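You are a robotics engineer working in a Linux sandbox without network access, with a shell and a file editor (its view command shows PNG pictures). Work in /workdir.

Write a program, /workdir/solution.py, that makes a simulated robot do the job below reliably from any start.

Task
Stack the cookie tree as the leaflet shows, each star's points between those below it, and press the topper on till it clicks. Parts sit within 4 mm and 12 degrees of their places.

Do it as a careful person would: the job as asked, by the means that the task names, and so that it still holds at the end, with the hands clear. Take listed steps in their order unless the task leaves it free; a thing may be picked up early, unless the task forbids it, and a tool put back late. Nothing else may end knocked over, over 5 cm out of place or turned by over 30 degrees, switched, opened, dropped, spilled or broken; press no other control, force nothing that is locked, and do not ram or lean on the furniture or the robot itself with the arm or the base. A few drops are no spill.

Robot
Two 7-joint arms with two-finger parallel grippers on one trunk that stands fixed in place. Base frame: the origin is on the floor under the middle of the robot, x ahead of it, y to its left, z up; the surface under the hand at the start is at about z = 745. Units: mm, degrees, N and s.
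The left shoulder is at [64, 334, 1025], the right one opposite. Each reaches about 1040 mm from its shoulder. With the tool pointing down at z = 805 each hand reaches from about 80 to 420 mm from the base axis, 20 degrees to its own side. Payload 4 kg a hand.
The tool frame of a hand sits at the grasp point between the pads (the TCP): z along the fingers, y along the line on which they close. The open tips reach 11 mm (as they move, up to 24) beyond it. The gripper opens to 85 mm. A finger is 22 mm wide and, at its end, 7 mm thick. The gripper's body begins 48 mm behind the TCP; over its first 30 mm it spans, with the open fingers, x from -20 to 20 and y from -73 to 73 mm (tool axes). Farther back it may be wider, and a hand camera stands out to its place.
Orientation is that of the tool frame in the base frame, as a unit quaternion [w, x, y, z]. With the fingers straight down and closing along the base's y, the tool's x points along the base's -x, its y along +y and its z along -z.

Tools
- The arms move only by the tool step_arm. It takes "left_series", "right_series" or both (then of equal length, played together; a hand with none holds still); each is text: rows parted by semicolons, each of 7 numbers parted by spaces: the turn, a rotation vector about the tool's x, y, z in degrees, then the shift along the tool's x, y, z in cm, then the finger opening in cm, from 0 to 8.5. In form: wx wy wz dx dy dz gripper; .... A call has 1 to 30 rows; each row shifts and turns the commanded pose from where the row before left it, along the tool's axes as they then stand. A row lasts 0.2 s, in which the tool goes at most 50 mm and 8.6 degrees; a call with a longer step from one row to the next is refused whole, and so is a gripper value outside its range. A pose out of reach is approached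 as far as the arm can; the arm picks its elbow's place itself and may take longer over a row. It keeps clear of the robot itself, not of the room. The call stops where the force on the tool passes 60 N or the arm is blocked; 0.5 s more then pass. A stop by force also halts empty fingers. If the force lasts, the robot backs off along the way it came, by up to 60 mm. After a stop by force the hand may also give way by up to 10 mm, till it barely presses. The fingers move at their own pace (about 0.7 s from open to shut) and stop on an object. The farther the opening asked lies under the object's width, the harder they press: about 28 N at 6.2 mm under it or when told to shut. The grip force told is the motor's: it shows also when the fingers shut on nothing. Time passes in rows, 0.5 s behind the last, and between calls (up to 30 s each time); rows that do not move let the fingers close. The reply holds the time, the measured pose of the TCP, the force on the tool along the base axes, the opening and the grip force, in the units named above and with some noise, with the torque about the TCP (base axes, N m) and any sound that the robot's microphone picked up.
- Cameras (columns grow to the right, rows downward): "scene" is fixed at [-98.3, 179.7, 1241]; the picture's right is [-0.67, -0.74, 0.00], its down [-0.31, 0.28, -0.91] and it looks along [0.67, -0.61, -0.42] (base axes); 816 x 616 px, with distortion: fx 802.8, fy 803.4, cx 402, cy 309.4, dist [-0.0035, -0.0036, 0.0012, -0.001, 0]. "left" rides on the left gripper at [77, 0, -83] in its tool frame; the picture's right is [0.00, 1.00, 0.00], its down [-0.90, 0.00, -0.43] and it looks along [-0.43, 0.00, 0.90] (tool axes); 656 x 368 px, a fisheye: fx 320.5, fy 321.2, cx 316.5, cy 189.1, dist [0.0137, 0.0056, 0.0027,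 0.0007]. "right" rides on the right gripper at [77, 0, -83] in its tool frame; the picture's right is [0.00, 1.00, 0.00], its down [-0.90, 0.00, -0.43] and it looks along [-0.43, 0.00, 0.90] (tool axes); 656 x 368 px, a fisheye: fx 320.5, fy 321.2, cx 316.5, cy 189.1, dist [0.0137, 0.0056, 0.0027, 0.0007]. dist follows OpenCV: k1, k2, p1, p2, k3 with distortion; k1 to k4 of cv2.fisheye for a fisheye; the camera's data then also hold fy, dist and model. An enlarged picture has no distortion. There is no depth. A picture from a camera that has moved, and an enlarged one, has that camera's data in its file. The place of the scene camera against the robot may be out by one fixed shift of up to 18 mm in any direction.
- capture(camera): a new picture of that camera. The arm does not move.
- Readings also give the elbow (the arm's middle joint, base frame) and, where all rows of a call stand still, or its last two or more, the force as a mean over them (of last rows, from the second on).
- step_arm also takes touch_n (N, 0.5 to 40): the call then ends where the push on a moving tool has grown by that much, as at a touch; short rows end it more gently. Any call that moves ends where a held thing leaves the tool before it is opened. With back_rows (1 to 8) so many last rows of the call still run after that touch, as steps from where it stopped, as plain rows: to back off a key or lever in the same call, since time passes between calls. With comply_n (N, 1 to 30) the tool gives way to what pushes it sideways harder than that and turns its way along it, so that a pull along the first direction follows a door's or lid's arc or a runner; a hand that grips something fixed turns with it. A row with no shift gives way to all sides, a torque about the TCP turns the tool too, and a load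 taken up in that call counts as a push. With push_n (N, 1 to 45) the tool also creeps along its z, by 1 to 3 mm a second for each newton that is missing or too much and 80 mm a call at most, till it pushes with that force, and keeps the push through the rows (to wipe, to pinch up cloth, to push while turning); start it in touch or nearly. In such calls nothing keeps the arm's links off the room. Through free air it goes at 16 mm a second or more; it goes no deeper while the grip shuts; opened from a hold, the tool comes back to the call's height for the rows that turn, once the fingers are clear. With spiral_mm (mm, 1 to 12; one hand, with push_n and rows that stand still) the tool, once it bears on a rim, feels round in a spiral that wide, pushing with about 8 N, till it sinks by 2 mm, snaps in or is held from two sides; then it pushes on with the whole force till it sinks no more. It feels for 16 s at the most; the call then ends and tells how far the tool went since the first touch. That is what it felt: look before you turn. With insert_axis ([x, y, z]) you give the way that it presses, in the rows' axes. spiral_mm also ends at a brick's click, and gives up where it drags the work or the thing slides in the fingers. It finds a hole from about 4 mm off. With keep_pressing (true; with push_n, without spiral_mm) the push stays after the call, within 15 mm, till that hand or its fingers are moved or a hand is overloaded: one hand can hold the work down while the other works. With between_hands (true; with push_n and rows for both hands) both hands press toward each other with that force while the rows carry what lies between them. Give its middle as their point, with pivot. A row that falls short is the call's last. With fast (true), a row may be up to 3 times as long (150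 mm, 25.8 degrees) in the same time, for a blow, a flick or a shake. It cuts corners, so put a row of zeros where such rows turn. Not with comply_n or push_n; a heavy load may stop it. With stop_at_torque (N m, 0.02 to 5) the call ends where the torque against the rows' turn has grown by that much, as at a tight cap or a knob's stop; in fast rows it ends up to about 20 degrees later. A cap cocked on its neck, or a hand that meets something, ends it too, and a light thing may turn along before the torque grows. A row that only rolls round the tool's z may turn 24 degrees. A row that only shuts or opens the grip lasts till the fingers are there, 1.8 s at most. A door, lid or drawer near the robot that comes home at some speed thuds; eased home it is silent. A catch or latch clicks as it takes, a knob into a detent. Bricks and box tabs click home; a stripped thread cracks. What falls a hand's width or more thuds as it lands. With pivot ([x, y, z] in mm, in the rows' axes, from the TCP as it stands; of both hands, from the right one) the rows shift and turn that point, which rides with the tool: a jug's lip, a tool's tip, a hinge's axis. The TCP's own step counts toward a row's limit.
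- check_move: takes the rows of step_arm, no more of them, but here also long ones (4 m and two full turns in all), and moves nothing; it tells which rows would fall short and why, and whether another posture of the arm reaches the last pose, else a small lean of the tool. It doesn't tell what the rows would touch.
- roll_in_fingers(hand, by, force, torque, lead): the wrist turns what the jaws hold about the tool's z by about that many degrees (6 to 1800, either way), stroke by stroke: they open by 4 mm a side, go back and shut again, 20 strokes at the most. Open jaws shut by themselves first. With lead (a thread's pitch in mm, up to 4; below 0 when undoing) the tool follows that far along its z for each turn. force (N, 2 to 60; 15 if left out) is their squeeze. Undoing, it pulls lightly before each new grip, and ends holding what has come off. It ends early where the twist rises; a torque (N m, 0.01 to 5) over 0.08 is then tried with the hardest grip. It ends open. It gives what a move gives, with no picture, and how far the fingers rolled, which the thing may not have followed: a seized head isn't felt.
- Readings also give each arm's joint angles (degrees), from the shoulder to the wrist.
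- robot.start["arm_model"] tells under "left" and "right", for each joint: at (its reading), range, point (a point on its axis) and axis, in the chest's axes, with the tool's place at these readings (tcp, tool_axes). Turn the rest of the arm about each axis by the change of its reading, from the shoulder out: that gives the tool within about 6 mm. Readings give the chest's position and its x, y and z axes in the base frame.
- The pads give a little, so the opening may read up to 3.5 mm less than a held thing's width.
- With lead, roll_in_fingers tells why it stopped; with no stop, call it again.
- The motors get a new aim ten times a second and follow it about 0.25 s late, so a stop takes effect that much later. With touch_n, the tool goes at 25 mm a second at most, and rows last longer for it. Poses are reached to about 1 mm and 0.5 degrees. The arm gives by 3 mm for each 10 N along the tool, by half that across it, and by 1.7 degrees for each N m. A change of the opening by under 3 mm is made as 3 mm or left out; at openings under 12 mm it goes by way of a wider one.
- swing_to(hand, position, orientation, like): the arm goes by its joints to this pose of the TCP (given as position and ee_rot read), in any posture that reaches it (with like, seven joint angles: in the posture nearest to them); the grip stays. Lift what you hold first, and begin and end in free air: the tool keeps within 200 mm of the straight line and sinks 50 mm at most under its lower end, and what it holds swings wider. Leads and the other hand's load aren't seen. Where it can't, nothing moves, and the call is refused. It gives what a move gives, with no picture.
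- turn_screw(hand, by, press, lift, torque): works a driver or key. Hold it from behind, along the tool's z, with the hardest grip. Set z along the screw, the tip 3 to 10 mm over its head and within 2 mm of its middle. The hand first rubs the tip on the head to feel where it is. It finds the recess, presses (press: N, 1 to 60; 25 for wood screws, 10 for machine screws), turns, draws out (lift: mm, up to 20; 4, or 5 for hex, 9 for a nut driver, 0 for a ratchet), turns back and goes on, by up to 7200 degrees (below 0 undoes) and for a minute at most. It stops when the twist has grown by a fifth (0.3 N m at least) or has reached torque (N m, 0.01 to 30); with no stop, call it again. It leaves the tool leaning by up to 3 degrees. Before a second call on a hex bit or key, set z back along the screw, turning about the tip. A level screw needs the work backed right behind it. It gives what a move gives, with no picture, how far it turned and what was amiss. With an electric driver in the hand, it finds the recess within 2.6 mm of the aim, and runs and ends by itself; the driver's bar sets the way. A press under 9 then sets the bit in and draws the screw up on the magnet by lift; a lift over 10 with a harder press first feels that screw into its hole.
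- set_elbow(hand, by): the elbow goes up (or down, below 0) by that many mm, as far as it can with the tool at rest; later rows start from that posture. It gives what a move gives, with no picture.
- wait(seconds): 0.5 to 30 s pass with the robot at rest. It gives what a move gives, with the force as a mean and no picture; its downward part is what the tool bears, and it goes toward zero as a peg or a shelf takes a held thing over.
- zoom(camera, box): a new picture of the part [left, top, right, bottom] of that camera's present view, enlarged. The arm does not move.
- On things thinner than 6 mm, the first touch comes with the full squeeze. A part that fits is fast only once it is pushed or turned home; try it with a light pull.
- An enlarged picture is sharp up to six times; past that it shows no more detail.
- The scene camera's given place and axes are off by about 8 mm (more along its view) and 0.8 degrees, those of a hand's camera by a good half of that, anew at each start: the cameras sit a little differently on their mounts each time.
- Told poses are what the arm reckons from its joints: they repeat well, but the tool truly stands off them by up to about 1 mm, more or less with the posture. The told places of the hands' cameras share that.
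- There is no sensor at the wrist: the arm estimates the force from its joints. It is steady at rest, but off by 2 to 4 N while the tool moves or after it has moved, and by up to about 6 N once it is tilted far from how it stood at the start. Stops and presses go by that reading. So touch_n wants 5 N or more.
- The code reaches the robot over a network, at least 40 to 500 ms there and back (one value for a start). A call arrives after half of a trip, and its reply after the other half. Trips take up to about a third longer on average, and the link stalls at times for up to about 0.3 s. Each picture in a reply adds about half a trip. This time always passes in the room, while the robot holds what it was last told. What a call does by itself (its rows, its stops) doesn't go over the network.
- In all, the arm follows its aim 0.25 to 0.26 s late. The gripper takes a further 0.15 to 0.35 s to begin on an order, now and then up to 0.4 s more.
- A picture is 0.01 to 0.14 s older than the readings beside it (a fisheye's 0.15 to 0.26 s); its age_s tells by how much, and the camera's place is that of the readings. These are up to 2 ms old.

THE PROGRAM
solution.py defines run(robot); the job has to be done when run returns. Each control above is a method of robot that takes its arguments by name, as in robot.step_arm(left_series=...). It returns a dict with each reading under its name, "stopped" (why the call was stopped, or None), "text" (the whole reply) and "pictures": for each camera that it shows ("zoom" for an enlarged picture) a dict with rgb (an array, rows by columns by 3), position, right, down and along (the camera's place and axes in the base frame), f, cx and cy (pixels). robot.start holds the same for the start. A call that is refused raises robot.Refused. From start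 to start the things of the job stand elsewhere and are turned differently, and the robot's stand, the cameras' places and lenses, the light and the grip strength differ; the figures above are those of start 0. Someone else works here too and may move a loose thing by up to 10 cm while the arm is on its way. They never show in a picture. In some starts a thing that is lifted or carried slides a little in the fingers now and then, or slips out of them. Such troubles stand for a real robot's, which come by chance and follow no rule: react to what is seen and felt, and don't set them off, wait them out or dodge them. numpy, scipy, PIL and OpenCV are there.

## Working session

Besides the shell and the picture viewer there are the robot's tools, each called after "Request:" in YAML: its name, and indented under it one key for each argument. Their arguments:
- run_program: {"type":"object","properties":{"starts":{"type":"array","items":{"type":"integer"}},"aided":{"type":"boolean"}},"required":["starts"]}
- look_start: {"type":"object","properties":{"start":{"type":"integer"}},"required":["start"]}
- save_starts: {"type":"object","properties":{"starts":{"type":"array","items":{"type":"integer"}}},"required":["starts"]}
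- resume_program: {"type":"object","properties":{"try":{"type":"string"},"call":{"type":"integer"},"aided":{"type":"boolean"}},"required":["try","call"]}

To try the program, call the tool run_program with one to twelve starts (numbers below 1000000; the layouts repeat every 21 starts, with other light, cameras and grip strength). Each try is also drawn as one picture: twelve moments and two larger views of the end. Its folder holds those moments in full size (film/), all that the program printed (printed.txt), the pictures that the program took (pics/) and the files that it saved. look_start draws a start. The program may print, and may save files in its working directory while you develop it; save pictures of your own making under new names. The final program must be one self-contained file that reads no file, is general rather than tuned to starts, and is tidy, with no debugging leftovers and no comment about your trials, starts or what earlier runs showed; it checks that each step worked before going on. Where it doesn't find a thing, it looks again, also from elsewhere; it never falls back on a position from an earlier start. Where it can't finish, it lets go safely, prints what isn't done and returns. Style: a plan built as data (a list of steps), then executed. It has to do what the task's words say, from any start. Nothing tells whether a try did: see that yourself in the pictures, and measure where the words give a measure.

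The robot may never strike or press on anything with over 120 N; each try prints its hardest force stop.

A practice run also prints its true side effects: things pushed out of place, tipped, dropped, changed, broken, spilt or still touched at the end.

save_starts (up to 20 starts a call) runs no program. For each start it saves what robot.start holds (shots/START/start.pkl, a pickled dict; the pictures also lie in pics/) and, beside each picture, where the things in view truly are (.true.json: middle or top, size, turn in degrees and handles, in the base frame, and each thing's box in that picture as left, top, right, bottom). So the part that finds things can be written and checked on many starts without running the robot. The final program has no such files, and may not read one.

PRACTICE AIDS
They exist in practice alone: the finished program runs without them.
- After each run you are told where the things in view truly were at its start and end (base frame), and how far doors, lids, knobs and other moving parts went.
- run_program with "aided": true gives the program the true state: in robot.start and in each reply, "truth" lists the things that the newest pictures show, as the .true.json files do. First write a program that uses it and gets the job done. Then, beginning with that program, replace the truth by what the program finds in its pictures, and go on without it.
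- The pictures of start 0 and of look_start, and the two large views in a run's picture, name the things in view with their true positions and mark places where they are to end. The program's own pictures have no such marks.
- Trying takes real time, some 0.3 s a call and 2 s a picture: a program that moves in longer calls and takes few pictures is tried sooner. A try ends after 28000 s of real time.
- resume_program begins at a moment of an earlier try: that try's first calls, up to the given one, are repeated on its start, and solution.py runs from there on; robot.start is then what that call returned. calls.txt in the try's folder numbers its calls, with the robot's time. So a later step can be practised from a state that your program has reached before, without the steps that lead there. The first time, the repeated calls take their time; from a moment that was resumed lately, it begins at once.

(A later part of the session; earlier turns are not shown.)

```bash
cd /workdir; cat dev/exp_slip.py; for s in 59 42; do echo ==== $s; cut -c1-220 runs/019_start$s/log.txt | head -150; done
```

```text
def run(robot):
    np.set_printoptions(precision=1, suppress=True, linewidth=200)
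    job=Job(robot); arm=job.arm; f=open('log.txt','w')
    job.park_left_arm()
    def truth(name,near):
        T=[t for t in robot.capture(camera='right')['truth'] if name in t['name']]
        return min(T,key=lambda t:length(np.array(t['centre'])-near)) if T else None
    T0=robot.start['truth']
    mint=min([t for t in T0 if 'mint' in t['name'] and t['tilt']<3],key=lambda t:length(np.array(t['centre'])-[560,-450,751]))
    st=[t for t in T0 if 'marble' in t['name']][0]['centre']
    job.scene.tip=np.array([st[0],st[1],919.]); job.scene.leaflet=pose((1100,0,745))
    items=[('tiny',STARS[5],12),('mint',MINT,10),('medium',STARS[3],8)]
    for name,kind,n in items:
        t=mint if name=='mint' else [t for t in T0 if name in t['name']][0]
        home=np.array(t['centre'],float); grip=kind.grips[0]; first=True
        for k in range(n):
            c=np.array(t['centre'],float)
            if kind is MINT: fr=upright(c,bearing(c-np.array(st))+180 if length((c-st)[:2])<170 else 30); fr=upright(c,bearing(np.array(st)-c) if length((c-st)[:2])<170 else 30)
            else: fr=upright(c-UP*5,t['yaw']+60*round((-15-t['yaw'])/60))
            hand=fr@grip.hand; arm.grip=grip.width+15
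            if first: job.travel(shifted(hand,UP*50)); first=False
            else: arm.glide(shifted(hand,UP*20))
            arm.glide(hand,stride=10); arm.set_grip(grip.width-grip.squeeze); op=arm.opening
            up=shifted(hand,UP*45); side=shifted(up,-hand[:3,1]*30); arm.sounds=''
            stop=arm.follow(way(hand,up,stride=10)+way(up,side,stride=8)+way(side,up,stride=8)+way(up,side,stride=8)+way(side,up,stride=8)+[up])
            t2=truth(name,c+UP*45)
            print(name,k,'op',op,arm.opening,'stop',stop and stop[:60],arm.sounds,'moved',t2 and np.array(t2['centre'])-c-(arm.hand-hand)[:3,3],t2 and (t2['tilt'],t2['yaw']-t['yaw']),file=f,flush=True)
            if not stop: arm.follow(way(arm.aim,shifted(hand,UP*.5),stride=10))
            arm.set_grip(grip.width+15); arm.glide(shifted(arm.aim,UP*25))
            t=truth(name,c)
            if t is None or t['tilt']>5: print('lost',t,file=f,flush=True); break
==== 59
tiny 0 op 28.0 28.0 stop None  moved [-0.4 -0.3  0.8] (0, 0.0)
tiny 1 op 27.6 27.6 stop None  moved [ 0.3  0.2 -0. ] (1, 0.0)
tiny 2 op 27.6 27.6 stop None  moved [-0.2 -0.3  0.6] (1, 1.0)
tiny 3 op 27.6 27.6 stop None  moved [0.4 0.1 0.6] (0, 1.0)
tiny 4 op 27.6 27.6 stop None  moved [ 0.7 -0.1  1. ] (0, 0.0)
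tiny 5 op 27.6 27.6 stop None  moved [ 0.1 -0.6  0.2] (0, 0.0)
tiny 6 op 27.6 27.6 stop None  moved [-1.   0.2 -0.3] (0, 0.0)
tiny 7 op 27.6 27.6 stop None  moved [-0.  -0.1  0.5] (0, -1.0)
tiny 8 op 27.6 20.4 stop stopped in row 7 (right hand): the held thing left the tool;  moved [-21.4   9.6 -47.3] (11, 19.0)
lost {'name': 'tiny star cookie', 'centre': [664.0, -721.0, 765.0], 'size': [52.0, 47.0, 11.0], 'yaw': -6.0, 'tilt': 11, 'foot_top_z': [754.0, 777.0]}
mint 0 op 25.2 25.2 stop None  moved [ 0.3  0.1 -0.3] (0, 1.0)
mint 1 op 24.8 24.8 stop None  moved [ 0.1 -0.5  0.7] (0, -1.0)
mint 2 op 24.8 24.8 stop None  moved [ 0.3 -0.8  0.1] (0, 0.0)
mint 3 op 24.4 24.4 stop None  moved [ 1.1 -0.   0.6] (1, -1.0)
mint 4 op 23.7 23.7 stop None  moved [-0.  -0.4 -0.3] (1, -7.0)
mint 5 op 23.7 23.7 stop None  moved [ 0.4 -0.1 -0.4] (0, 1.0)
mint 6 op 23.2 23.2 stop None  moved [ 0.1  0.2 -0.6] (0, 0.0)
mint 7 op 23.7 23.7 stop None  moved [ 0.1 -0.1  0.3] (0, 0.0)
mint 8 op 23.7 23.7 stop None  moved [ 0.8  0.1 -0.4] (0, 0.0)
mint 9 op 23.7 23.7 stop None  moved [0.4 0.5 0.3] (0, -1.0)
medium 0 op 41.6 41.6 stop None  moved [ 0.5 -0.3 -0.6] (0, 0.0)
medium 1 op 41.6 41.6 stop None  moved [0.6 0.2 0.4] (0, 0.0)
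medium 2 op 41.6 41.6 stop None  moved [ 0.5  0.3 -0. ] (0, 1.0)
medium 3 op 41.6 41.6 stop None  moved [-1.3 -0.3  0.4] (0, 1.0)
medium 4 op 41.6 34.4 stop stopped in row 18 (right hand): the held thing left the tool  moved [-14.1   0.8 -46.5] (8, -8.0)
lost {'name': 'medium star cookie', 'centre': [693.0, -625.0, 765.0], 'size': [80.0, 71.0, 11.0], 'yaw': -57.0, 'tilt': 8, 'foot_top_z': [753.0, 778.0]}
==== 42
tiny 0 op 28.1 28.1 stop None  moved [ 0.4 -0.1  0.7] (0, 2.0)
tiny 1 op 28.1 28.1 stop None  moved [ 0.2 -0.3  0.1] (0, 1.0)
tiny 2 op 28.1 28.1 stop None  moved [ 0.1 -0.6  0.5] (0, 0.0)
tiny 3 op 28.1 28.1 stop None  moved [ 0.2 -0.2 -0.3] (0, 1.0)
tiny 4 op 28.1 28.1 stop None  moved [ 0.6 -0.2 -0.2] (0, 1.0)
tiny 5 op 28.1 28.1 stop None  moved [ 0.2 -0.6  0.2] (0, 1.0)
tiny 6 op 28.1 28.1 stop None  moved [-0.3 -0.8 -0.3] (0, 1.0)
tiny 7 op 28.1 28.1 stop None  moved [-0.1 -0.3  0.2] (0, 1.0)
tiny 8 op 28.1 28.1 stop None  moved [ 0.1 -0.5  0.9] (1, 2.0)
tiny 9 op 28.1 28.1 stop None  moved [ 0.2 -0.3 -0. ] (0, 1.0)
tiny 10 op 28.1 28.1 stop None  moved [0.8 0.2 0.1] (0, 0.0)
tiny 11 op 28.1 28.1 stop None  moved [-0.3  0.1  0.6] (0, 2.0)
mint 0 op 23.6 23.6 stop None  moved [ 0.  -0.3  0.3] (0, -2.0)
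mint 1 op 23.6 23.6 stop None  moved [-1.1  0.2 -0.2] (0, -1.0)
mint 2 op 23.6 17.2 stop stopped in row 18 (right hand): the held thing left the tool  moved [-12.2  18.8 -44.9] (0, 3.0)
mint 3 op 23.6 23.6 stop None  moved [-0.8 -0.4 -0.4] (1, 3.0)
mint 4 op 23.6 23.6 stop None  moved [ 0.1 -0.2 -0.2] (1, 0.0)
mint 5 op 23.6 23.6 stop None  moved [ 0.2 -1.2 -0.1] (0, 1.0)
mint 6 op 23.6 23.2 stop None  moved [ 0.3  0.2 -0.9] (0, 0.0)
mint 7 op 23.6 23.6 stop None  moved [-0.  -0.6  0.2] (0, 0.0)
mint 8 op 23.6 23.6 stop None  moved [ 1.  -0.9  0.1] (0, 0.0)
mint 9 op 23.6 23.6 stop None  moved [ 0.3 -0.6 -0.3] (1, 0.0)
medium 0 op 41.6 41.6 stop None  moved [-0.3 -0.3  1. ] (0, 0.0)
medium 1 op 41.6 41.6 stop None  moved [0.2 0.1 0.8] (0, 1.0)
medium 2 op 41.6 41.6 stop None  moved [-0.1 -0.1  0.2] (0, 1.0)
medium 3 op 41.6 41.6 stop None  moved [ 0.2  0.3 -0. ] (0, 0.0)
medium 4 op 41.6 41.6 stop None  moved [ 1.  -0.4  0.8] (0, 0.0)
medium 5 op 41.6 41.6 stop None  moved [1.1 0.2 0.6] (0, 1.0)
medium 6 op 41.6 41.6 stop None  moved [0.9 0.6 1. ] (0, 1.0)
medium 7 op 41.6 41.6 stop None  moved [0.  0.7 1. ] (0, 1.0)
```

```bash
cd /workdir; cat src/a_geometry.py src/b_shapes.py
```

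```text
"""Stacks the cookie tree with the right arm, guided by that hand's camera.

Lengths are in mm, angles in degrees, forces in N. A pose is a 4 x 4 matrix in the base frame.
"""
from collections import Counter, namedtuple
from dataclasses import dataclass
from functools import cached_property, lru_cache
from itertools import cycle

import cv2
import numpy as np
from scipy.ndimage import gaussian_filter1d
from scipy.spatial.transform import Rotation

# ---------------------------------------------------------------- poses

X, Y, UP = np.eye(3)
inverse, length = np.linalg.inv, np.linalg.norm


def unit(vectors):
    return vectors / (length(vectors, axis=-1, keepdims=True) + 1e-12)


def wrap(angle, period=360):
    return (angle + period / 2) % period - period / 2


def turn(vector):
    return Rotation.from_rotvec(np.asarray(vector, float), degrees=True).as_matrix()


def turn_vector(axes):
    return Rotation.from_matrix(axes).as_rotvec(degrees=True)


def bearing(vector):
    return np.degrees(np.arctan2(vector[1], vector[0]))


def heading(angle):
    return turn(UP * angle)[:, 0]


def pose(position=(0, 0, 0), axes=np.eye(3)):
    frame = np.eye(4)
    frame[:3, :3], frame[:3, 3] = axes, position
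    return frame


def upright(position, yaw=0):
    return pose(position, turn(UP * yaw))


def placed(frame, points):
    return np.asarray(points, float) @ frame[:3, :3].T + frame[:3, 3]


def shifted(frame, shift):
    return pose(frame[:3, 3] + shift, frame[:3, :3])


def nudged(frame, step, axes=np.eye(3)):
    """The frame shifted by step[:3] and turned about its origin by step[3:], both along axes."""
    return pose(frame[:3, 3] + axes @ step[:3], turn(axes @ step[3:]) @ frame[:3, :3])


def blend(first, second, share):
    way = np.append(second[:3, 3] - first[:3, 3], turn_vector(second[:3, :3] @ first[:3, :3].T))
    return nudged(first, share * way)


def raised(frame, height):
    """The frame lifted to the height, unless it is higher already."""
    return shifted(frame, UP * max(0, height - frame[2, 3]))


def apart(first, second):
    return length(first[:3, 3] - second[:3, 3])


def lean(frame):
    return np.degrees(np.arccos(np.clip(frame[2, 2], -1, 1)))


def yaw_of(frame):
    return bearing(frame[:3, 1]) - 90


def pointing(azimuth, tilt):
    """Tool axes with the fingers tilted toward azimuth and the camera behind them."""
    return turn(UP * azimuth) @ turn(Y * (180 - tilt))


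def grid(*ranges):
    return np.stack(np.meshgrid(*ranges, indexing='ij'), -1).reshape(-1, len(ranges)).astype(float)


def circle(radius, height, count=60):
    angles = np.arange(count) * 2 * np.pi / count
    return np.column_stack([radius * np.cos(angles), radius * np.sin(angles), np.full(count, height)])


def lathed(*profile):
    return np.vstack([circle(radius, height) for radius, height in profile])


def box_points(middle, half, gap=6):
    """Points all over the faces of a box."""
    points = grid(*[np.linspace(-1, 1, int(2 * side / gap) + 2) for side in half])
    return points[abs(points).max(1) == 1] * half + middle


# ---------------------------------------------------------------- shapes of the things

TABLE = 745.
BOARD_HALF = np.array([135., 130., 5.])
RISER_RADIUS, RISER_HEIGHT = 14., 6.
STAND_RADIUS, STAND_HEIGHT, DOWEL_LENGTH = 70., 22., 152.
LEAFLET_WIDTH, LEAFLET_HEIGHT, LEAFLET_LEAN = 420., 297., 28.
TIP_HEIGHT = TABLE + STAND_HEIGHT + DOWEL_LENGTH


def silhouette(solids, eye, count):
    """Points and tangents of the outer contour of a union of convex solids, seen from `eye`."""
    along = unit(np.vstack(solids).mean(0) - eye)
    aside = unit(np.cross(along, np.eye(3)[abs(along).argmin()]))
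    basis = np.array([aside, np.cross(along, aside)]).T

    def flat(points):
        return (points - eye) @ basis / ((points - eye) @ along)[:, None] * length(eye)

    hulls = [solid[cv2.convexHull(flat(solid).astype(np.float32), returnPoints=False)[:, 0]] for solid in solids]
    sides = [np.roll(flat(hull), -1, 0) - flat(hull) for hull in hulls]
    gap = sum(length(side, axis=1).sum() for side in sides) / count
    contours = []
    for index, (hull, side) in enumerate(zip(hulls, sides)):
        ends = np.append(0, np.cumsum(length(side, axis=1)))
        marks = np.interp(np.arange(gap / 2, ends[-1], gap), ends, np.arange(len(ends)))
        corner = marks.astype(int)
        edges = (np.roll(hull, -1, 0) - hull)[corner]
        points = hull[corner] + edges * (marks - corner)[:, None]
        outside = flat(points) + .4 * unit(side[corner])[:, ::-1] * [1, -1]
        free = np.ones(len(points), bool)
        for other in set(range(len(hulls))) - {index}:
            offsets = outside[:, None] - flat(hulls[other])
            free &= (sides[other][:, 0] * offsets[..., 1] < sides[other][:, 1] * offsets[..., 0]).any(1)
        contours.append(np.hstack([points, unit(edges)])[free])
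    return np.hsplit(np.vstack(contours), 2)


def rim(radius, height, count):
    points = circle(radius, height, count)
    return points, unit(np.cross(UP, points))


def joined(*outlines):
    return [np.vstack(part) for part in zip(*outlines)]


class Shape:
    """A thing made of convex solids, known by its silhouette. `marks` are further shapes on it."""
    channel, marks, soft = 'colour', (), False

    def __init__(self, *solids, detail=140):
        self.solids, self.detail = solids, detail

    def outline(self, eye):
        return silhouette(self.solids, eye, self.detail)


class Icing:
    """The green top of a star cookie; the origin is the middle of the cookie's underside."""
    channel, soft = 'green', True
    TOP, FOOT, HOLE = 11.0, 10.15, 5.2
    PEARL = lathed((2.1, 11), (1.9, 11.8), (1, 12.6))[::3]

    def __init__(self, apex, notch, pearls):
        middles = circle(pearls, 0, 6)
        self.marks = [Shape(*[self.PEARL + middle for middle in middles], detail=200)]
        corners = circle(1, 0, 12) * np.tile([apex, notch], 6)[:, None]
        sides = np.roll(corners, -1, 0) - corners
        shares = np.linspace(.1, .9, 12)
        points = (corners[:, None] + sides[:, None] * shares[:, None]).reshape(-1, 3)
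        clear = (length(points[:, None] - middles, axis=2).min(1) > 3.8) & (length(points, axis=1) < apex - 5)
        self.points, self.tangents = points[clear], np.repeat(unit(sides), len(shares), 0)[clear]

    def outline(self, eye):
        hole, around = rim(self.HOLE, 0, 12)
        points, tangents = joined((self.points, self.tangents), (hole, -around))
        facing = (np.cross(tangents, UP) * (eye - points)).sum(1) > 0
        return points + np.where(facing, self.FOOT, self.TOP)[:, None] * UP, -tangents


class Mint(Shape):
    """A ring with rounded rims; the origin is its middle."""
    RADIUS, HEIGHT, ROUND, HOLE = 12.49, 12.0, 2.0, 4.9

    def __init__(self):
        quarter = np.radians([0, 30, 60, 90])
        radii = self.RADIUS - self.ROUND * (1 - np.cos(quarter))
        heights = self.HEIGHT / 2 - self.ROUND * (1 - np.sin(quarter))
        super().__init__(lathed(*zip(radii, heights), *zip(radii, -heights)))

    def outline(self, eye):
        """The silhouette and, of the face that is turned to the eye, the near lip of the hole."""
        side = np.sign(eye[2])
        steep = np.arctan2(abs(eye[2]) - self.HEIGHT / 2, length(eye[:2]))
        points, tangents = rim(self.HOLE + self.ROUND * (1 - np.sin(steep)),
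                               side * (self.HEIGHT / 2 - self.ROUND * (1 - np.cos(steep))), 60)
        near = (points[:, :2] @ unit(eye[:2]) > (2 if steep < 1.2 else -9)) & (steep > .2)
        return joined(super().outline(eye), (points[near], tangents[near]))


def spikes(count, apex, notch, blunt, layers):
    """Convex solids for the points of a star, built of layers (height, how far drawn in)."""
    foot = notch * heading(180 / count)[:2]
    half = np.array([foot, [apex, 0] + (foot - [apex, 0]) * blunt / (apex - foot[0])])
    kite = np.vstack([half, half * [1, -1]])
    inward = np.array([[1, .7], [1, .3], [1, -.7], [1, -.3]]) * [[.9, 1], [1.6, 1], [.9, 1], [1.6, 1]]
    spike = np.vstack([np.insert(np.vstack([kite - inward * inset, [0, 0]]), 2, height, 1) for height, inset in layers])
    return [placed(upright((0, 0, 0), 360 * k / count), spike) for k in range(count)]


def topper_shape():
    """A star in the x-z plane on a round socket; the origin is the middle of the socket's mouth."""
    stood = pose(UP * 31.25, np.array([UP, X, Y]).T)
    star = spikes(5, 21, 10.15, .57, [(-5, 1.4), (-4.2, 0), (4.2, 0), (5, 1.4)])
    socket = lathed((9.6, 0), (10.1, .5), (10.1, 16), (7, 20))
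    return Shape(socket, *[placed(stood, spike) for spike in star], detail=360)


class Dowel(Shape):
    """The tip and the sides of the top `shown` mm of the dowel; the origin is the tip."""

    def __init__(self, shown):
        super().__init__(lathed((2.03, 0), (4.02, -4), (4.02, -shown)))
        self.shown = shown

    def outline(self, eye):
        points, tangents = super().outline(eye)
        above_cut = points[:, 2] > .01 - self.shown
        return points[above_cut], tangents[above_cut]


class Lines:
    """A thing known by edges that show from any side."""
    channel, marks, soft = 'colour', (), False

    def __init__(self, *outlines):
        self.points, self.tangents = joined(*outlines)

    def outline(self, eye):
        return self.points, self.tangents


def line(start, end, count):
    return np.linspace(start, end, count), np.tile(unit(np.subtract(end, start)), (count, 1))


CORNERS = grid([-1, 1], [-1, 1], [-1, 1])
BOARD = Shape(CORNERS * BOARD_HALF)
STAND = Lines(rim(STAND_RADIUS - 1, -DOWEL_LENGTH, 40), line(UP * -140, UP * -5, 10))
LEAFLET = Lines(line((0, -205, 0), (0, 205, 0), 24),
                *[line((0, y, 5), (0, y, 200), 12) for y in (-LEAFLET_WIDTH / 2, LEAFLET_WIDTH / 2)])
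LEAFLET_STRIPS = [CORNERS * [3, LEAFLET_WIDTH / 2, 5] + UP * height for height in np.arange(5, LEAFLET_HEIGHT, 10)]


# ---------------------------------------------------------------- the hand, and the parts that it takes

WIDE_OPEN, FINGER_GAP = 85., 15.
HAND_BLOCKS = [((0, 0, -63), (22, 75, 15)), ((-43, 0, -105), (13, 18, 22)),
               ((80, 0, -104), (12, 15, 21)), ((85, 0, -114), (19, 15, 8)), ((59, 0, -158), (24, 48, 16))]

Grip = namedtuple('Grip', 'hand width squeeze cost')


@dataclass(eq=False)
class Kind:
    name: str
    shape: object
    solids: list
    radius: float
    foot: float      # height of the origin above the underside
    height: float    # what it adds to the tree
    rests: list      # ways in which it may lie on a spot
    turns: list      # turns that leave it looking the same
    grips: list


@dataclass(eq=False)
class Part:
    kind: Kind
    frame: np.ndarray

    @property
    def solids(self):
        return [placed(self.frame, solid) for solid in self.kind.solids]

    @property
    def bottom(self):
        return np.vstack(self.solids)[:, 2].min()


@dataclass(eq=False)
class Hold(Part):
    """A part in the fingers: its frame is in the tool's axes, and `stretch` is how the grip deforms it."""
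    grip: Grip
    stretch: tuple = (0, 0, 0)


def finger_reach(opening):
    """How far the finger tips stand out beyond the TCP."""
    return 24 - .935 * (57.15 - np.sqrt(57.15 ** 2 - (opening / 2 - 5.1) ** 2))


def finger_blocks(opening):
    """Middle and half size, in the tool frame, of both pads and of the links behind them."""
    tip, inner = finger_reach(opening), opening / 2
    blocks = [((0, inner + 3.8, tip - 19), (11, 3.6, 19)), ((0, inner + 14, tip - 42), (14, 9, 28)),
              ((0, inner / 2 + 14, -58), (20, inner / 2 + 14, 12))]
    return [(np.multiply(middle, (1, side, 1)), np.array(half)) for middle, half in blocks for side in (-1, 1)]


@lru_cache
def hand_points(*openings):
    """Points over the whole hand, in the tool frame, with the fingers at each of the openings."""
    points = [box_points(*block) for block in HAND_BLOCKS]
    points.append(lathed(*[(42, height) for height in range(-78, -310, -8)]))
    for opening in openings:
        fingers = np.vstack([box_points(*block, gap=4) for block in finger_blocks(opening)])
        rounded = (abs(fingers[:, 0]) > 10.9) & (fingers[:, 2] > finger_reach(opening) - .1)
        points.append(fingers - rounded[:, None] * np.sign(fingers) * [1.5, 0, 1.5])
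    return np.vstack(points)


def pinch(corner, tilt, width):
    """The hand's pose that brings the lowest corners of its pads to either side of `corner`."""
    axes = pointing(0, tilt)
    return pose(corner - axes @ [11, 0, finger_reach(width)], axes)


def star_kind(name, radius):
    """A star is held by two neighbouring points, which leaves its hole free for the dowel."""
    apex, notch, pearls, width = .989 * radius - .42, .466 * radius - .24, .7085 * radius + 2.82, radius + 2.6
    hand = upright((0, 0, 0), 30) @ pinch((-.866 * radius - 5, 0, 1.5), 20, width)
    return Kind(f'{name} star', Icing(apex, notch, pearls), spikes(6, radius, notch + 1, 1, [(0, 0), (11, 0)]), radius, 0, 10.8,
                rests=[upright((0, 0, 0), yaw) for yaw in range(0, 60, 6)],
                turns=[upright((0, 0, 0), yaw) for yaw in range(0, 360, 60)],
                grips=[Grip(hand, width, 7, 0)])


def mint_kind():
    """A mint is held across its middle, with the hand leaning back from the dowel."""
    shape, grips = Mint(), []
    for tilt in (38, 30, 22, 50, 62, 75, 90):
        for lift in (1.5, 3.5):
            back = ((6 - lift) * np.cos(np.radians(tilt)) - 2.2) / np.sin(np.radians(tilt))
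            grips.append(Grip(pinch((-back, 0, lift - 6), tilt, 25), 25, 8, abs(tilt - 38) / 8 + 2 * (lift > 2)))
    leaning = [pose(UP * 12, turn(UP * yaw) @ turn(Y * tilt)) for tilt in (30, 48, 68) for yaw in range(0, 360, 24)]
    standing = [pose(UP * 12.5, turn(UP * yaw) @ turn(Y * 90)) for yaw in range(0, 180, 18)]
    return Kind('mint', shape, shape.solids, 12.5, 6, 12, rests=[pose(UP * 6), *leaning, *standing],
                turns=[pose(axes=turn(X * flip) @ turn(UP * yaw)) for flip in (0, 180) for yaw in range(0, 360, 10)],
                grips=grips)


def topper_kind():
    """The topper is held from above by the flat faces of its star."""
    shape = topper_shape()
    return Kind('topper', shape, shape.solids, 28, 0, 52, rests=[upright((0, 0, 0), yaw) for yaw in range(0, 180, 12)],
                turns=[upright((0, 0, 0), yaw) for yaw in (0, 180)],
                grips=[Grip(pinch((-11, 0, 24), 0, 10), 10, 8, 0)])


STARS = [star_kind(name, radius) for name, radius in
         (('giant', 62.5), ('large', 55), ('broad', 47.5), ('medium', 40), ('small', 32.5), ('tiny', 26))]
MINT, TOPPER = mint_kind(), topper_kind()
STACK = [kind for star in STARS for kind in (star, MINT)] + [TOPPER]
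```

```bash
cd /workdir; cat src/c_vision.py src/d_detect.py
```

```text
# ---------------------------------------------------------------- pictures and model fitting

NEAR, FAR = (2, 1.2, .7, .5), (3, 2, 1.2, .7, .5)
VIEW_SLACK, EDGE_BIAS = .5, 1 / 2500

Edges = namedtuple('Edges', 'view points pixels normals weights scale')
Fit = namedtuple('Fit', 'frame support stretch', defaults=[(0, 0, 0)])


def sample(image, pixels):
    pixels = np.nan_to_num(pixels).clip(-1e4, 1e4).astype(np.float32)
    return cv2.remap(image, pixels[..., 0], pixels[..., 1], cv2.INTER_LINEAR, borderMode=cv2.BORDER_REPLICATE)


class Lens:
    """Projects points into a picture taken from the pose `camera`."""

    def __init__(self, picture, camera):
        self.camera = camera
        self.focal = np.array([picture['f'], picture.get('fy', picture['f'])])
        self.middle = np.array([picture['cx'], picture['cy']])
        self.size = np.array(picture['rgb'].shape[1::-1])
        self.bend = [*picture['dist'][::-1], 1] if picture.get('model') == 'fisheye' else None

    @property
    def eye(self):
        return self.camera[:3, 3]

    def project(self, points):
        local = (points - self.eye) @ self.camera[:3, :3]
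        if self.bend is None:
            return local[..., :2] / np.maximum(local[..., 2:], 1) * self.focal + self.middle
        aside = length(local[..., :2], axis=-1, keepdims=True) + 1e-9
        angle = np.arctan2(aside, local[..., 2:])
        return local[..., :2] / aside * angle * np.polyval(self.bend, angle ** 2) * self.focal + self.middle

    def ray(self, pixel):
        flat = (pixel - self.middle) / self.focal
        if self.bend is not None:
            angle = bent = length(flat) + 1e-9
            for _ in range(5):
                angle = bent / np.polyval(self.bend, angle ** 2)
            flat = flat / bent * np.tan(angle)
        return self.camera[:3, :3] @ np.append(flat, 1)

    def at_height(self, pixel, height):
        ray = self.ray(pixel)
        return self.eye + ray * (height - self.eye[2]) / ray[2]

    def pixels_per_mm(self, point):
        return length(np.diff(self.project(np.array([point, point + self.camera[:3, 0]])), axis=0))

    def frames(self, pixels, margin=3):
        return np.all((pixels > margin) & (pixels < self.size - 1 - margin), axis=-1)


class View(Lens):
    """A picture of the hand camera. The fingers, and any further blinds (frame, half size), block its sight."""

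    def __init__(self, picture, told, correction, hand, opening):
        super().__init__(picture, told @ correction)
        self.told, self.hand = told, hand
        self.blinds = [(hand @ pose(middle), half + .2) for middle, half in finger_blocks(opening)]
        self.colour = picture['rgb'].astype(np.float32)
        self.fields = {}

    @cached_property
    def green(self):
        red, green, blue = cv2.split(cv2.GaussianBlur(self.colour, (0, 0), .5))
        return (300 * (green - red) / (red + green + blue + 30))[..., None]

    @cached_property
    def gold(self):
        _, green, blue = cv2.split(cv2.GaussianBlur(self.colour, (0, 0), 1))
        yellow = np.log((green + 8) / (blue + 8))
        return yellow - np.median(yellow)

    def shows(self, points):
        seen = self.frames(self.project(points))
        for frame, half in self.blinds:
            eye = placed(inverse(frame), self.eye)
            way = placed(inverse(frame), points) - eye + 1e-9
            low, high = (-half - eye) / way, (half - eye) / way
            enters, leaves = np.minimum(low, high).max(-1), np.maximum(low, high).min(-1)
            seen &= ~((enters < leaves) & (enters < 1) & (leaves > 0))
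        return seen

    def gradient(self, channel):
        """Per pixel and colour the gradient as a complex number, and the level of its noise."""
        if channel not in self.fields:
            smooth = cv2.GaussianBlur(getattr(self, channel), (0, 0), .8)
            across, down = (np.atleast_3d(cv2.Sobel(smooth, -1, *order, scale=1 / 8)) for order in ((1, 0), (0, 1)))
            slope = across + 1j * down
            self.fields[channel] = slope, max(.6, float(np.percentile(length(slope, axis=2), 35)))
        return self.fields[channel]

    def directions(self, channel, blur):
        """Edge directions (as doubled angles), near 1 in size on an edge whatever its contrast."""
        key = channel, round(blur, 1)
        if key not in self.fields:
            slope, noise = self.gradient(channel)
            field = (slope ** 2).sum(2) / ((abs(slope) ** 2).sum(2) + (3 * noise) ** 2)
            self.fields[key] = cv2.GaussianBlur(np.dstack([field.real, field.imag]), (0, 0), blur)
        return self.fields[key]

    def outline(self, points, tangents):
        """Pixels and unit normals of an outline, as complex numbers for the normals."""
        pixels = self.project(points)
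        along = unit(self.project(points + .2 * tangents) - pixels)
        return pixels, along[..., 0] * 1j - along[..., 1]


def visible_outline(shape, frame, view):
    own, tangents = shape.outline(placed(inverse(frame), view.eye))
    points = placed(frame, own)
    seen = view.shows(points)
    return own[seen], *view.outline(points[seen], tangents[seen] @ frame[:3, :3].T)


def find_edges(shape, frame, view, reach):
    """For each point of the shape's outline the best edge within `reach` across it."""
    own, pixels, normals = visible_outline(shape, frame, view)
    scale = view.pixels_per_mm(frame[:3, 3])
    normals = np.column_stack([normals.real, normals.imag])
    if not len(own):
        return Edges(view, own, pixels, normals, np.zeros(0), scale)
    reach = max(reach * scale, 2)
    across = np.arange(-np.ceil(reach) - 3, np.ceil(reach) + 3.1, .5)
    line = pixels[:, None] + across[:, None] * normals[:, None]
    along = normals[:, None, ::-1] * [1, -1] * np.clip(.25 * scale, .4, 2)
    image = getattr(view, shape.channel)
    profile = np.mean([np.atleast_3d(sample(image, line + k * along)) for k in range(-2, 3)], 0)
    slope = 2 * gaussian_filter1d(profile, 1.8, axis=1, order=1, mode='nearest')
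    slope = length(slope, axis=2) if shape.channel == 'colour' else np.maximum(slope[..., 0], 0)
    before, here, after = slope[:, :-2], slope[:, 1:-1], slope[:, 2:]
    noise = view.gradient(shape.channel)[1]
    strength = here ** 2 / (here ** 2 + (3 * noise) ** 2)
    across = across[1:-1]
    merit = strength * here ** .5 * np.exp(-(across / reach) ** 2) * (here >= before) * (here > after) * (abs(across) <= reach)
    best = np.arange(len(own)), merit.argmax(1)
    bend = np.minimum(before + after - 2 * here, -1e-6)[best]
    offset = across[best[1]] + np.clip(.25 * (before - after)[best] / bend, -.5, .5)
    return Edges(view, own, pixels + offset[:, None] * normals, normals, strength[best] * (merit[best] > 0), scale)


def misses(edges, frame):
    """How far, in mm, the outline's points lie off the edges found for them."""
    return ((edges.view.project(placed(frame, edges.points)) - edges.pixels) * edges.normals).sum(1) / edges.scale


def solve(errors, found, step, spread, reach):
    """Robust least squares: the step, expected within `spread` of zero, that makes the errors least."""
    weights = np.concatenate([e.weights / (.4 ** 2 + (2 / e.scale) ** 2) for e in found])
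    slack = np.concatenate([np.full(len(e.weights), max(reach / 2, 1 / e.scale)) for e in found])
    error, free = errors(step), np.eye(len(step))[np.flatnonzero(spread)]
    slopes = np.column_stack([(errors(step + .01 * unit_step) - error) * 100 for unit_step in free])
    prior, change = np.diag(1 / np.square(free @ spread)), np.zeros(len(free))
    for _ in range(6):
        weighted = slopes.T * weights / (1 + ((error + slopes @ change) / slack) ** 2) ** 2
        change = -np.linalg.solve(weighted @ slopes + prior, weighted @ error + prior @ free @ step)
    return step + change @ free


def support(edges, frame):
    """The share of the visible outline that lies on an edge."""
    hits = edges.weights * np.exp(-(misses(edges, frame) / max(.35, 1 / edges.scale)) ** 2)
    return hits.sum() / max(len(hits), 30)


def deformation(stretch):
    """A cookie narrowed in its plane along some line (the first two numbers) and grown all round, in per cent."""
    along, askew, grown = stretch
    size = 100 + grown - np.hypot(np.hypot(along, askew), .3) + .3
    return pose(axes=np.array([[size + along, askew, 0], [askew, size - along, 0], 100 * UP]) / 100)


def refine(shape, guess, views, spread, axes=np.eye(3), reaches=NEAR, stretch=(0, 0, 0), give=(1, 1, 0)):
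    """Fits the shape to the edges of the views; `spread` says how far it may shift and turn along the axes.

    The stretch of a soft shape may change by `give`. Blur may move all edges in or out a little,
    and all views but the last may be a little out of place.
    """
    def drawn(step):
        frame = nudged(guess, step[:6], axes) @ deformation(stretch + step[6:9])
        offsets = np.append(step[10:], [0, 0]).reshape(-1, 2)
        return [shifted(frame, view.camera[:3, :2] @ offset) for view, offset in zip(views, offsets)]

    def errors(step):
        return np.concatenate([misses(edges, frame) for edges, frame in zip(found, cycle(drawn(step)))]) + step[9]

    spread = np.hstack([spread, np.multiply(give, shape.soft), EDGE_BIAS * apart(guess, views[-1].camera),
                        np.full(2 * len(views) - 2, VIEW_SLACK)])
    step = np.zeros(len(spread))
    for reach in reaches:
        layers = [shape, *shape.marks] if reach < 2 else [shape]
        found = [find_edges(layer, frame, view, reach) for layer in layers for view, frame in zip(views, drawn(step))]
        step = solve(errors, found, step, spread, reach).clip(-4 * spread, 4 * spread)
    agreement = np.mean([support(edges, frame) for edges, frame in zip(found, drawn(step))])
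    return Fit(nudged(guess, step[:6], axes), agreement, stretch + step[6:9])


def slide(shape, guess, view, reach, level=True):
    """Slides the guess over the picture, at its height or its distance, to where its outline fits best."""
    _, pixels, normals = visible_outline(shape, guess, view)
    if len(pixels) < 20:
        return Fit(guess, 0)
    scale = view.pixels_per_mm(guess[:3, 3])
    blur = max(.7, round(.5 * scale, 0))
    steps = np.arange(0, reach * scale + blur, 1.4 * blur)
    shifts = grid(*[np.concatenate([-steps[:0:-1], steps])] * 2)
    pixels, normals = pixels[::2], normals[::2] ** 2
    spots = pixels + shifts[:, None]
    seen = sample(view.directions(shape.channel, blur), spots) * view.frames(spots)[..., None]
    scores = (seen[..., 0] @ normals.real + seen[..., 1] @ normals.imag) / len(pixels)
    pixel = view.project(guess[:3, 3]) + shifts[scores.argmax()]
    position = (view.at_height(pixel, guess[2, 3]) if level else
                view.eye + unit(view.ray(pixel)) * length(guess[:3, 3] - view.eye))
    return Fit(pose(position, guess[:3, :3]), scores.max())


def best(fits):
    return max(fits, key=lambda fit: fit.support, default=Fit(None, 0))


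def crossing(views, fits):
    """Where the lines of sight to the fits meet; where they hardly part, the fits' own depth decides."""
    matrix, sums = np.zeros((3, 3)), np.zeros(3)
    for view, fit in zip(views, fits):
        ray = unit(fit.frame[:3, 3] - view.eye)
        across = np.eye(3) - .998 * np.outer(ray, ray)
        matrix, sums = matrix + across, sums + across @ fit.frame[:3, 3]
    return np.linalg.solve(matrix, sums)


def candidates(shape, guesses, views, reach, tilt=6):
    """Looks for the shape within `reach` of each guess; fits the first and the likeliest to all the views."""
    first, *others = [[slide(shape, guess, view, reach) for view in views] for guess in guesses]
    others.sort(key=lambda fits: -sum(fit.support for fit in fits))
    return [refine(shape, pose(crossing(views, fits), fits[0].frame[:3, :3]), views, [3, 3, 3, tilt, tilt, 6], reaches=FAR)
            for fits in (first, *others[:3])]


def locate(shape, guesses, views, reach, tilt=6):
    return best(candidates(shape, guesses, views, reach, tilt))


def settled(shape, fit, views):
    """The fit made level, if it is nearly so."""
    if lean(fit.frame) > 6:
        return fit
    return refine(shape, upright(fit.frame[:3, 3], yaw_of(fit.frame)), views, [2, 2, 2, 0, 0, 3], stretch=fit.stretch)


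def calibrate(shape, guess, views):
    """The correction of the camera's told pose that makes all views agree on a level star at its height."""
    fits = [locate(shape, [guess], [view], 22, tilt=2) for view in views]
    good = [(fit, view) for fit, view in zip(fits, views) if fit.support > .6]
    found = [find_edges(layer, fit.frame, view, .5) for fit, view in good for layer in (shape, *shape.marks)]
    if len(good) < len(views) - 1:
        return None

    def errors(step):
        for edges in found:
            edges.view.camera = edges.view.told @ nudged(np.eye(4), step[:6])
        return np.concatenate([misses(edges, nudged(guess, step[6:])) for edges in found])

    step = np.zeros(12)
    for reach in (60, 20, 6, 3, 3):
        step = solve(errors, found, step, [3, 3, 3, .3, .3, .3, 9, 9, 0, 0, 0, 5], reach)
    return nudged(np.eye(4), step[:6]) if np.median(abs(errors(step))) < 1 else None


# ---------------------------------------------------------------- finding things in wide pictures

WORK_AREA = np.array([[290., -1080.], [1000., 120.]])


def in_work_area(points):
    return np.all((points[..., :2] > WORK_AREA[0]) & (points[..., :2] < WORK_AREA[1]), axis=-1)


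def scan(shape, axes, spots, views):
    """Tries the shape in each of the axes at each spot, and gives the pose that most edges agree with."""
    fits = []
    for attitude in axes:
        points, tangents = spots[:, None] + shape.points @ attitude.T, shape.tangents @ attitude.T
        votes, seen = 0, 0
        for view in views:
            pixels, normals = view.outline(points, tangents)
            field, inside = sample(view.directions('colour', 2), pixels), view.frames(pixels)
            votes += ((field[..., 0] * (normals ** 2).real + field[..., 1] * (normals ** 2).imag) * inside).sum(1)
            seen += inside.sum(1)
        scores = votes / (seen + len(tangents))
        fits.append(Fit(pose(spots[scores.argmax()], attitude), scores.max()))
    return best(fits)


def nearest_views(views, point, count=3):
    def worth(view):
        return view.shows(point + circle(70, 0, 12)).mean() * unit(view.eye - point)[2]
    return [view for view in sorted(views, key=worth)[-count:] if worth(view) > .15] or views


def find_stand(views):
    """The pose of the dowel's tip."""
    spots = grid(np.arange(340, 850, 6), np.arange(-950, 50, 6), [TIP_HEIGHT])
    rough = scan(STAND, [np.eye(3)], spots, views).frame
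    views = nearest_views(views, rough[:3, 3] - UP * 100)
    rough = refine(STAND, rough, views, [9, 9, 0, 0, 0, 0], reaches=(6, 4, 3)).frame
    return refine(Dowel(DOWEL_LENGTH), rough, views, [3, 3, 1, 0, 0, 0], reaches=(3, 2, 1))


def find_leaflet(views):
    """The pose of the middle of the leaflet's lower edge."""
    axes = [turn(UP * yaw) @ turn(Y * LEAFLET_LEAN) for yaw in range(-9, 10, 3)]
    rough = scan(LEAFLET, axes, grid(np.arange(680, 920, 6), np.arange(-760, -140, 8), [TABLE + 2]), views).frame
    views = nearest_views(views, rough[:3, 3])
    return refine(LEAFLET, rough, views, [9, 9, 1, 0, 2, 3], reaches=(10, 6, 4, 2))


def find_boards(views):
    """The poses of the two boards: the largest patches that are browner than the table."""
    cell, top = 4, TABLE + 2 * BOARD_HALF[2]
    xs, ys = (np.arange(low, high, cell) for low, high in WORK_AREA.T)
    points = grid(xs, ys, [top]).reshape(len(xs), len(ys), 3)
    weights = np.array([view.shows(points) * unit(view.eye - points)[..., 2] ** 10 + 1e-9 for view in views])
    colours = np.array([sample(view.colour, view.project(points)) for view in views])
    brown = (np.log((colours[..., 1] + 5) / (colours[..., 2] + 5)) * weights).sum(0) / weights.sum(0)
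    wood = np.clip((brown - np.percentile(brown, 40) - .1) / .15, 0, 1).astype(np.float32)
    offsets = grid(*[np.arange(-55, 56) * cell] * 2, [0])
    boards = []
    for _ in range(2):
        fits = []
        for yaw in range(0, 90, 3):
            out = abs(offsets @ turn(UP * yaw)).max(1).reshape(111, 111) - BOARD_HALF[:2].mean()
            scores = cv2.filter2D(wood, -1, (out < 0) - 1. * ((out > 0) & (out < 20)), borderType=cv2.BORDER_CONSTANT)
            spot = points[np.unravel_index(scores.argmax(), scores.shape)]
            fits.append(Fit(upright(spot - UP * BOARD_HALF[2], yaw), scores.max()))
        rough = best(fits).frame
        near = nearest_views(views, rough[:3, 3], 4)
        boards.append(best(refine(BOARD, rough @ upright((0, 0, 0), yaw), near, [9, 9, .3, 0, 0, 4],
                                  reaches=(7, 5, 3, 2)) for yaw in (0, 90)))
        wood[abs(placed(inverse(rough), points)).max(2) < BOARD_HALF[0] + 5] = 0
    return boards


def blobs(view, mask, height, smallest):
    """Area in square mm and place, at the given height, of each patch of the mask."""
    count, _, stats, middles = cv2.connectedComponentsWithStats(mask.astype(np.uint8))
    for index in range(1, count):
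        if stats[index, cv2.CC_STAT_AREA] < 30 or unit(view.ray(middles[index]))[2] > -.5:
            continue
        point, right, down = (view.at_height(middles[index] + step, height) for step in ([0, 0], [1, 0], [0, 1]))
        area = stats[index, cv2.CC_STAT_AREA] * length(np.cross(right - point, down - point))
        if area > smallest and in_work_area(point):
            yield area, point


def star_spots(view):
    return blobs(view, view.green[..., 0] > 0, TABLE + 27, 300)


def topper_spots(view):
    return blobs(view, view.gold > .95, TABLE + 35, 120)


def mint_spots(view):
    """Score and place of all that is round and of a mint's size."""
    field = view.directions('colour', .7)
    offsets = grid(*[np.arange(-32, 33)] * 2)[:, ::-1] @ [1, 1j]
    for radius in 6 * 1.15 ** np.arange(12):
        ring = np.exp(-((abs(offsets) - radius) / (.13 * radius)) ** 2)
        kernel = (ring / ring.sum() * np.exp(2j * np.angle(offsets))).reshape(65, 65)
        scores = cv2.filter2D(field[..., 0], -1, kernel.real) + cv2.filter2D(field[..., 1], -1, kernel.imag)
        peaks = (scores == cv2.dilate(scores, np.ones((9, 9)))) & (scores > .25)
        for pixel in np.argwhere(peaks)[:, ::-1]:
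            point = view.at_height(pixel, TABLE + 8)
            if unit(view.ray(pixel))[2] < -.5 and in_work_area(point) and view.shows(point[None])[0] \
                    and abs(np.log(view.pixels_per_mm(point) * Mint.RADIUS / radius)) < .14:
                yield scores[pixel[1], pixel[0]], point


def distinct(spots, gap):
    """The places of the spots, the highest score first, without those near a better one."""
    kept = []
    for _, point in sorted(spots, key=lambda spot: -spot[0]):
        if all(length(point - other) > gap for other in kept):
            kept.append(point)
    return kept
```

```bash
cd /workdir; cat src/e_arm.py src/f_scene.py
```

```text
# ---------------------------------------------------------------- the arm and its camera

SHOULDER = np.array([60., -335., 1025.])
UPPER_ARM, FOREARM, WRIST_TO_TCP = 420., 314., 309.5

Posture = namedtuple('Posture', 'span bearing bend roll')


class Trouble(Exception):
    """Something did not go as it should; the step may be tried again."""


def posture(hand):
    """How the right arm, with its elbow up, stands to bring the hand to this pose."""
    wrist = placed(hand, UP * -WRIST_TO_TCP) - SHOULDER
    span, along = length(wrist), unit(wrist)
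    cosine = min(1, (UPPER_ARM ** 2 + span ** 2 - FOREARM ** 2) / (2 * UPPER_ARM * span))
    elbow = UPPER_ARM * (cosine * along + np.sqrt(1 - cosine ** 2) * unit(UP - along * along[2]))
    forearm = unit(wrist - elbow) @ hand[:3, :3]
    return Posture(span, bearing(wrist), np.degrees(np.arccos(forearm[2])), bearing(forearm))


def strain(hand):
    """0 for an easy pose of the right arm; from 1 on a joint is too near its limit."""
    span, _, bend, roll = posture(hand)
    return max(0, (span - 660) / 60, (330 - span) / 65, (bend - 95) / 17, (28 - bend) / 18, (abs(roll) - 140) / 28)


def swing_between(start, goal):
    """The turn about the vertical from one pose to the other that keeps the wrist off its end stop."""
    before, after = posture(start), posture(goal)
    expected = after.roll - before.roll + after.bearing - before.bearing
    return expected + wrap(yaw_of(goal) - yaw_of(start) - expected)


def way(start, goal, swing=0, stride=40, twist=8):
    """Poses along the straight line to the goal, turning about the vertical by `swing` and for the rest."""
    rest = turn_vector((turn(UP * swing) @ start[:3, :3]).T @ goal[:3, :3])
    count = int(max(apart(start, goal) / stride, (abs(swing) + length(rest)) / twist)) + 1
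    return [pose(start[:3, 3] + share * (goal - start)[:3, 3], turn(UP * swing * share) @ start[:3, :3] @ turn(rest * share))
            for share in np.arange(1, count + 1) / count]


def eased(hand):
    """The pose with the fingers straight down, drawn in to where the wrist can turn freely."""
    out = (hand[:3, 3] - SHOULDER) * [1, 1, 0]
    return pose(hand[:3, 3] - unit(out) * max(0, length(out) - 480), pointing(yaw_of(hand), 0))


def through(knots, stride, twist):
    return [step for start, goal in zip(knots, knots[1:]) for step in way(start, goal, swing_between(start, goal), stride, twist)]


class Arm:
    """One arm, moved through poses. `hand` is where it is, `aim` where it was last sent."""

    def __init__(self, robot, side):
        self.robot, self.side = robot, side
        self.sounds = ''
        self.read(robot.start)
        self.aim, self.grip = self.hand, WIDE_OPEN

    def read(self, reply):
        axes = Rotation.from_quat(np.roll(reply[f'{self.side}_ee_rot'], -1)).as_matrix()
        self.hand = pose(reply[f'{self.side}_position'], axes)
        self.opening = reply[f'{self.side}_opening']
        self.sounds += str(reply.get('heard') or '')

    def series(self, poses):
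        steps = [inverse(before) @ after for before, after in zip([self.aim, *poses], poses)]
        rows = [(*turn_vector(step[:3, :3]), *step[:3, 3] / 10, self.grip / 10) for step in steps]
        return {f'{self.side}_series': '; '.join(' '.join(f'{value:.4f}' for value in row) for row in rows)}

    def follow(self, poses, **options):
        """Runs through the poses, and tells why if it did not get to their end."""
        for first in range(0, len(poses), 30):
            batch = poses[first:first + 30]
            reply = self.robot.step_arm(**self.series(batch), **options)
            self.read(reply)
            if reply['stopped'] or apart(self.hand, batch[-1]) > 7:
                self.aim = self.hand
                return reply['stopped'] or 'the arm fell short'
            self.aim = blend(batch[-1], self.hand, .25)
        return None

    def move(self, *poses, **options):
        stopped = self.follow([*poses, poses[-1]], **options)
        if stopped:
            raise Trouble(stopped)

    def glide(self, goal, stride=25):
        self.move(*way(self.aim, goal, stride=stride, twist=5))

    def feel(self, goal, force=8, stride=10):
        """Goes to the goal slowly, and tells whether a touch ended the move early."""
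        return bool(self.follow(way(self.aim, goal, stride=stride, twist=2) + [goal], touch_n=force))

    def home_in(self, goal):
        """A short move whose remaining error the next move makes up for in full."""
        self.glide(goal, stride=4)
        self.aim = self.hand

        self.grip = min(opening, WIDE_OPEN)
        self.follow([self.aim])

    def press(self, force):
        self.follow([self.aim] * 6, push_n=force)
        self.aim = self.hand

    def reaches(self, poses):
        thinned = poses[::-1][::len(poses) // 12 + 1][::-1]
        return 'fall short' not in self.robot.check_move(**self.series(thinned))['text']


class Camera:
    """The camera on an arm's hand; `correction` takes its told pose to its true one."""

    def __init__(self, arm):
        self.arm, self.picture = arm, arm.robot.start['pictures'][arm.side]
        self.told_mount, self.count = inverse(arm.hand) @ self.told(self.picture), 0
        self.correction = np.eye(4)

    @staticmethod
    def told(picture):
        axes = np.column_stack([picture[name] for name in ('right', 'down', 'along')])
        return pose(picture['position'], Rotation.from_matrix(axes).as_matrix())

    @property
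    def mount(self):
        return self.told_mount @ self.correction

    def view(self, picture):
        told = self.told(picture)
        self.count += 1
        self.told_mount = blend(self.told_mount, inverse(self.arm.hand) @ told, 1 / self.count)
        return View(picture, told, self.correction, told @ inverse(self.told_mount), self.arm.opening)

    def capture(self):
        return self.view(self.arm.robot.capture(camera=self.arm.side)['pictures'][self.arm.side])

    def zoom(self, points, margin):
        """An enlarged picture of the points and of `margin` mm around them."""
        lens, middle = Lens(self.picture, self.arm.hand @ self.mount), np.mean(points, 0)
        pixels = lens.project(points)
        half = max(55, np.ptp(pixels, axis=0).max() / 2 + margin * lens.pixels_per_mm(middle))
        half = np.minimum(half, lens.size / 2)
        centre = np.clip((pixels.min(0) + pixels.max(0)) / 2, half, lens.size - half)
        box = [int(value) for value in (*(centre - half), *(centre + half))]
        return self.view(self.arm.robot.zoom(camera=self.arm.side, box=box)['pictures']['zoom'])

    def facing(self, point, axes, distance):
        """The hand's pose, in these axes, that has the point in the middle of the picture."""
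        return pose(point - axes @ placed(self.mount, UP * distance), axes)


# ---------------------------------------------------------------- what stands where, and room for the hand

SAFE_HEIGHT = TIP_HEIGHT + 20
MARGINS = {12: 0, 7: 1, 4: 2.5, 2: 5}


class Relief:
    """The height of what stands on each square mm of the table, everything widened by a margin."""
    CORNER, SIZE = np.array([0, -1400]), np.array([1200, 1900])

    def __init__(self, solids, margin):
        self.heights = np.full(self.SIZE[::-1], TABLE, np.float32)
        for solid in sorted(solids, key=lambda solid: solid[:, 2].max()):
            hull, top = cv2.convexHull(self.cells(solid)), float(solid[:, 2].max())
            cv2.fillConvexPoly(self.heights, hull, top)
            cv2.polylines(self.heights, [hull], True, top, 2 * margin)

    def cells(self, points):
        return (points[:, :2] - self.CORNER).round().clip(0, self.SIZE - 1).astype(np.int32)

    def under(self, points):
        columns, rows = self.cells(points).T
        return self.heights[rows, columns]

    def room(self, points):
        """How far the points could sink before one of them touches something."""
        return (points[:, 2] - self.under(points)).min()

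    def hides(self, point, eye):
        return self.room(point + unit(eye - point) * np.arange(0, length(eye - point), 2)[:, None]) < 0


class Scene:
    """The fixtures, the parts stacked so far and the loose parts, as they were last seen."""

    def __init__(self):
        self.tip = self.leaflet = None
        self.boards, self.risers, self.loose, self.tree = [], [], [], []

    @property
    def stacked_height(self):
        return sum(part.kind.height for part in self.tree)

    def seat(self, kind, yaw):
        """Where a part of this kind comes to lie as the next one on the dowel."""
        return upright(self.tip + UP * (self.stacked_height + kind.foot - DOWEL_LENGTH), yaw)

    def seat_yaws(self, kind):
        """Stars go between the points below. For the others this puts the fingers where there is room."""
        stars = [yaw_of(part.frame) for part in self.tree if part.kind.radius > MINT.radius]
        if not stars:
            first = yaw_of(self.leaflet) + 90
        elif kind is TOPPER:
            first = stars[0]
        else:
            first = stars[-1] + (0 if kind is MINT else 30)
        return first + np.arange(0, 360, 60)

    def missing(self):
        """The kinds of which a part is neither on the tree nor known to lie about."""
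        return list(Counter(STACK) - Counter(part.kind for part in self.tree + self.loose))

    def add(self, part):
        """Notes a loose part, and the riser that it must lie on if it is a star clear of its board."""
        if all(apart(part.frame, other.frame) > 11 for other in self.loose + self.tree):
            if part.kind in STARS and lean(part.frame) < 1 and abs(self.relief(1).room(part.frame[None, :3, 3]) - RISER_HEIGHT) < 3.5:
                self.risers.append(np.append(part.frame[:2, 3], TABLE + 2 * BOARD_HALF[2] + RISER_HEIGHT))
            self.loose.append(part)

    def move_tree(self, tip):
        for part in self.tree:
            part.frame = shifted(part.frame, tip - self.tip)
        self.tip = tip

    def tall_solids(self, without=None):
        solids = [solid for part in self.tree + self.loose if part is not without for solid in part.solids]
        if self.tip is not None:
            solids += [circle(4, 0, 12) + self.tip, *[placed(self.leaflet, strip) for strip in LEAFLET_STRIPS]]
        return solids

    def relief(self, margin, without=None):
        solids = [placed(board, BOARD.solids[0]) for board in self.boards]
        solids += [circle(RISER_RADIUS, 0, 16) + top for top in self.risers]
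        if self.tip is not None:
            solids.append(circle(STAND_RADIUS, -DOWEL_LENGTH) + self.tip)
        return Relief(solids + self.tall_solids(without), margin)


class Planner:
    """Rates poses of the hand by the room around it and by the strain on the arm."""

    def __init__(self, scene, without=None):
        self.scene, self.reliefs = scene, {margin: scene.relief(margin, without) for margin in MARGINS}

    def cost(self, hand, grip):
        """Infinite unless the hand can come down to this pose from above and work its fingers there."""
        if hand[2, 2] > -.3:
            return np.inf
        effort = max(strain(hand), strain(raised(hand, SAFE_HEIGHT + 50)))
        if effort >= 1:
            return np.inf
        points = placed(hand, hand_points(grip.width, min(grip.width + FINGER_GAP, WIDE_OPEN)))
        crowding = next((cost for margin, cost in MARGINS.items() if self.reliefs[margin].room(points) > .7), np.inf)
        return crowding + 3 * effort + abs(wrap(posture(hand).roll + 120)) / 100

    def placings(self, kind, grip, held):
        """Cost and seat of each way to put the part, held so, on the tree; the best first."""
        seats = [self.scene.seat(kind, yaw) for yaw in self.scene.seat_yaws(kind)]
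        rated = [(self.cost(seat @ inverse(held), grip), seat) for seat in seats]
        return sorted([option for option in rated if option[0] < np.inf], key=lambda option: option[0])


def grasps(scene, kind):
    """The ways (part, its frame as the grip needs it, grip) to take a part of this kind; the best first."""
    planner, options = Planner(scene), []
    costs = [min([cost for cost, _ in planner.placings(kind, grip, inverse(grip.hand))], default=50)
             for grip in kind.grips]
    for part in [part for part in scene.loose if part.kind is kind]:
        planner = Planner(scene, without=part)
        for frame in [part.frame @ symmetry for symmetry in kind.turns]:
            options += [(planner.cost(frame @ grip.hand, grip) + grip.cost + cost, part, frame, grip)
                        for grip, cost in zip(kind.grips, costs)]
    return [option[1:] for option in sorted(options, key=lambda option: option[0]) if option[0] < np.inf]
```

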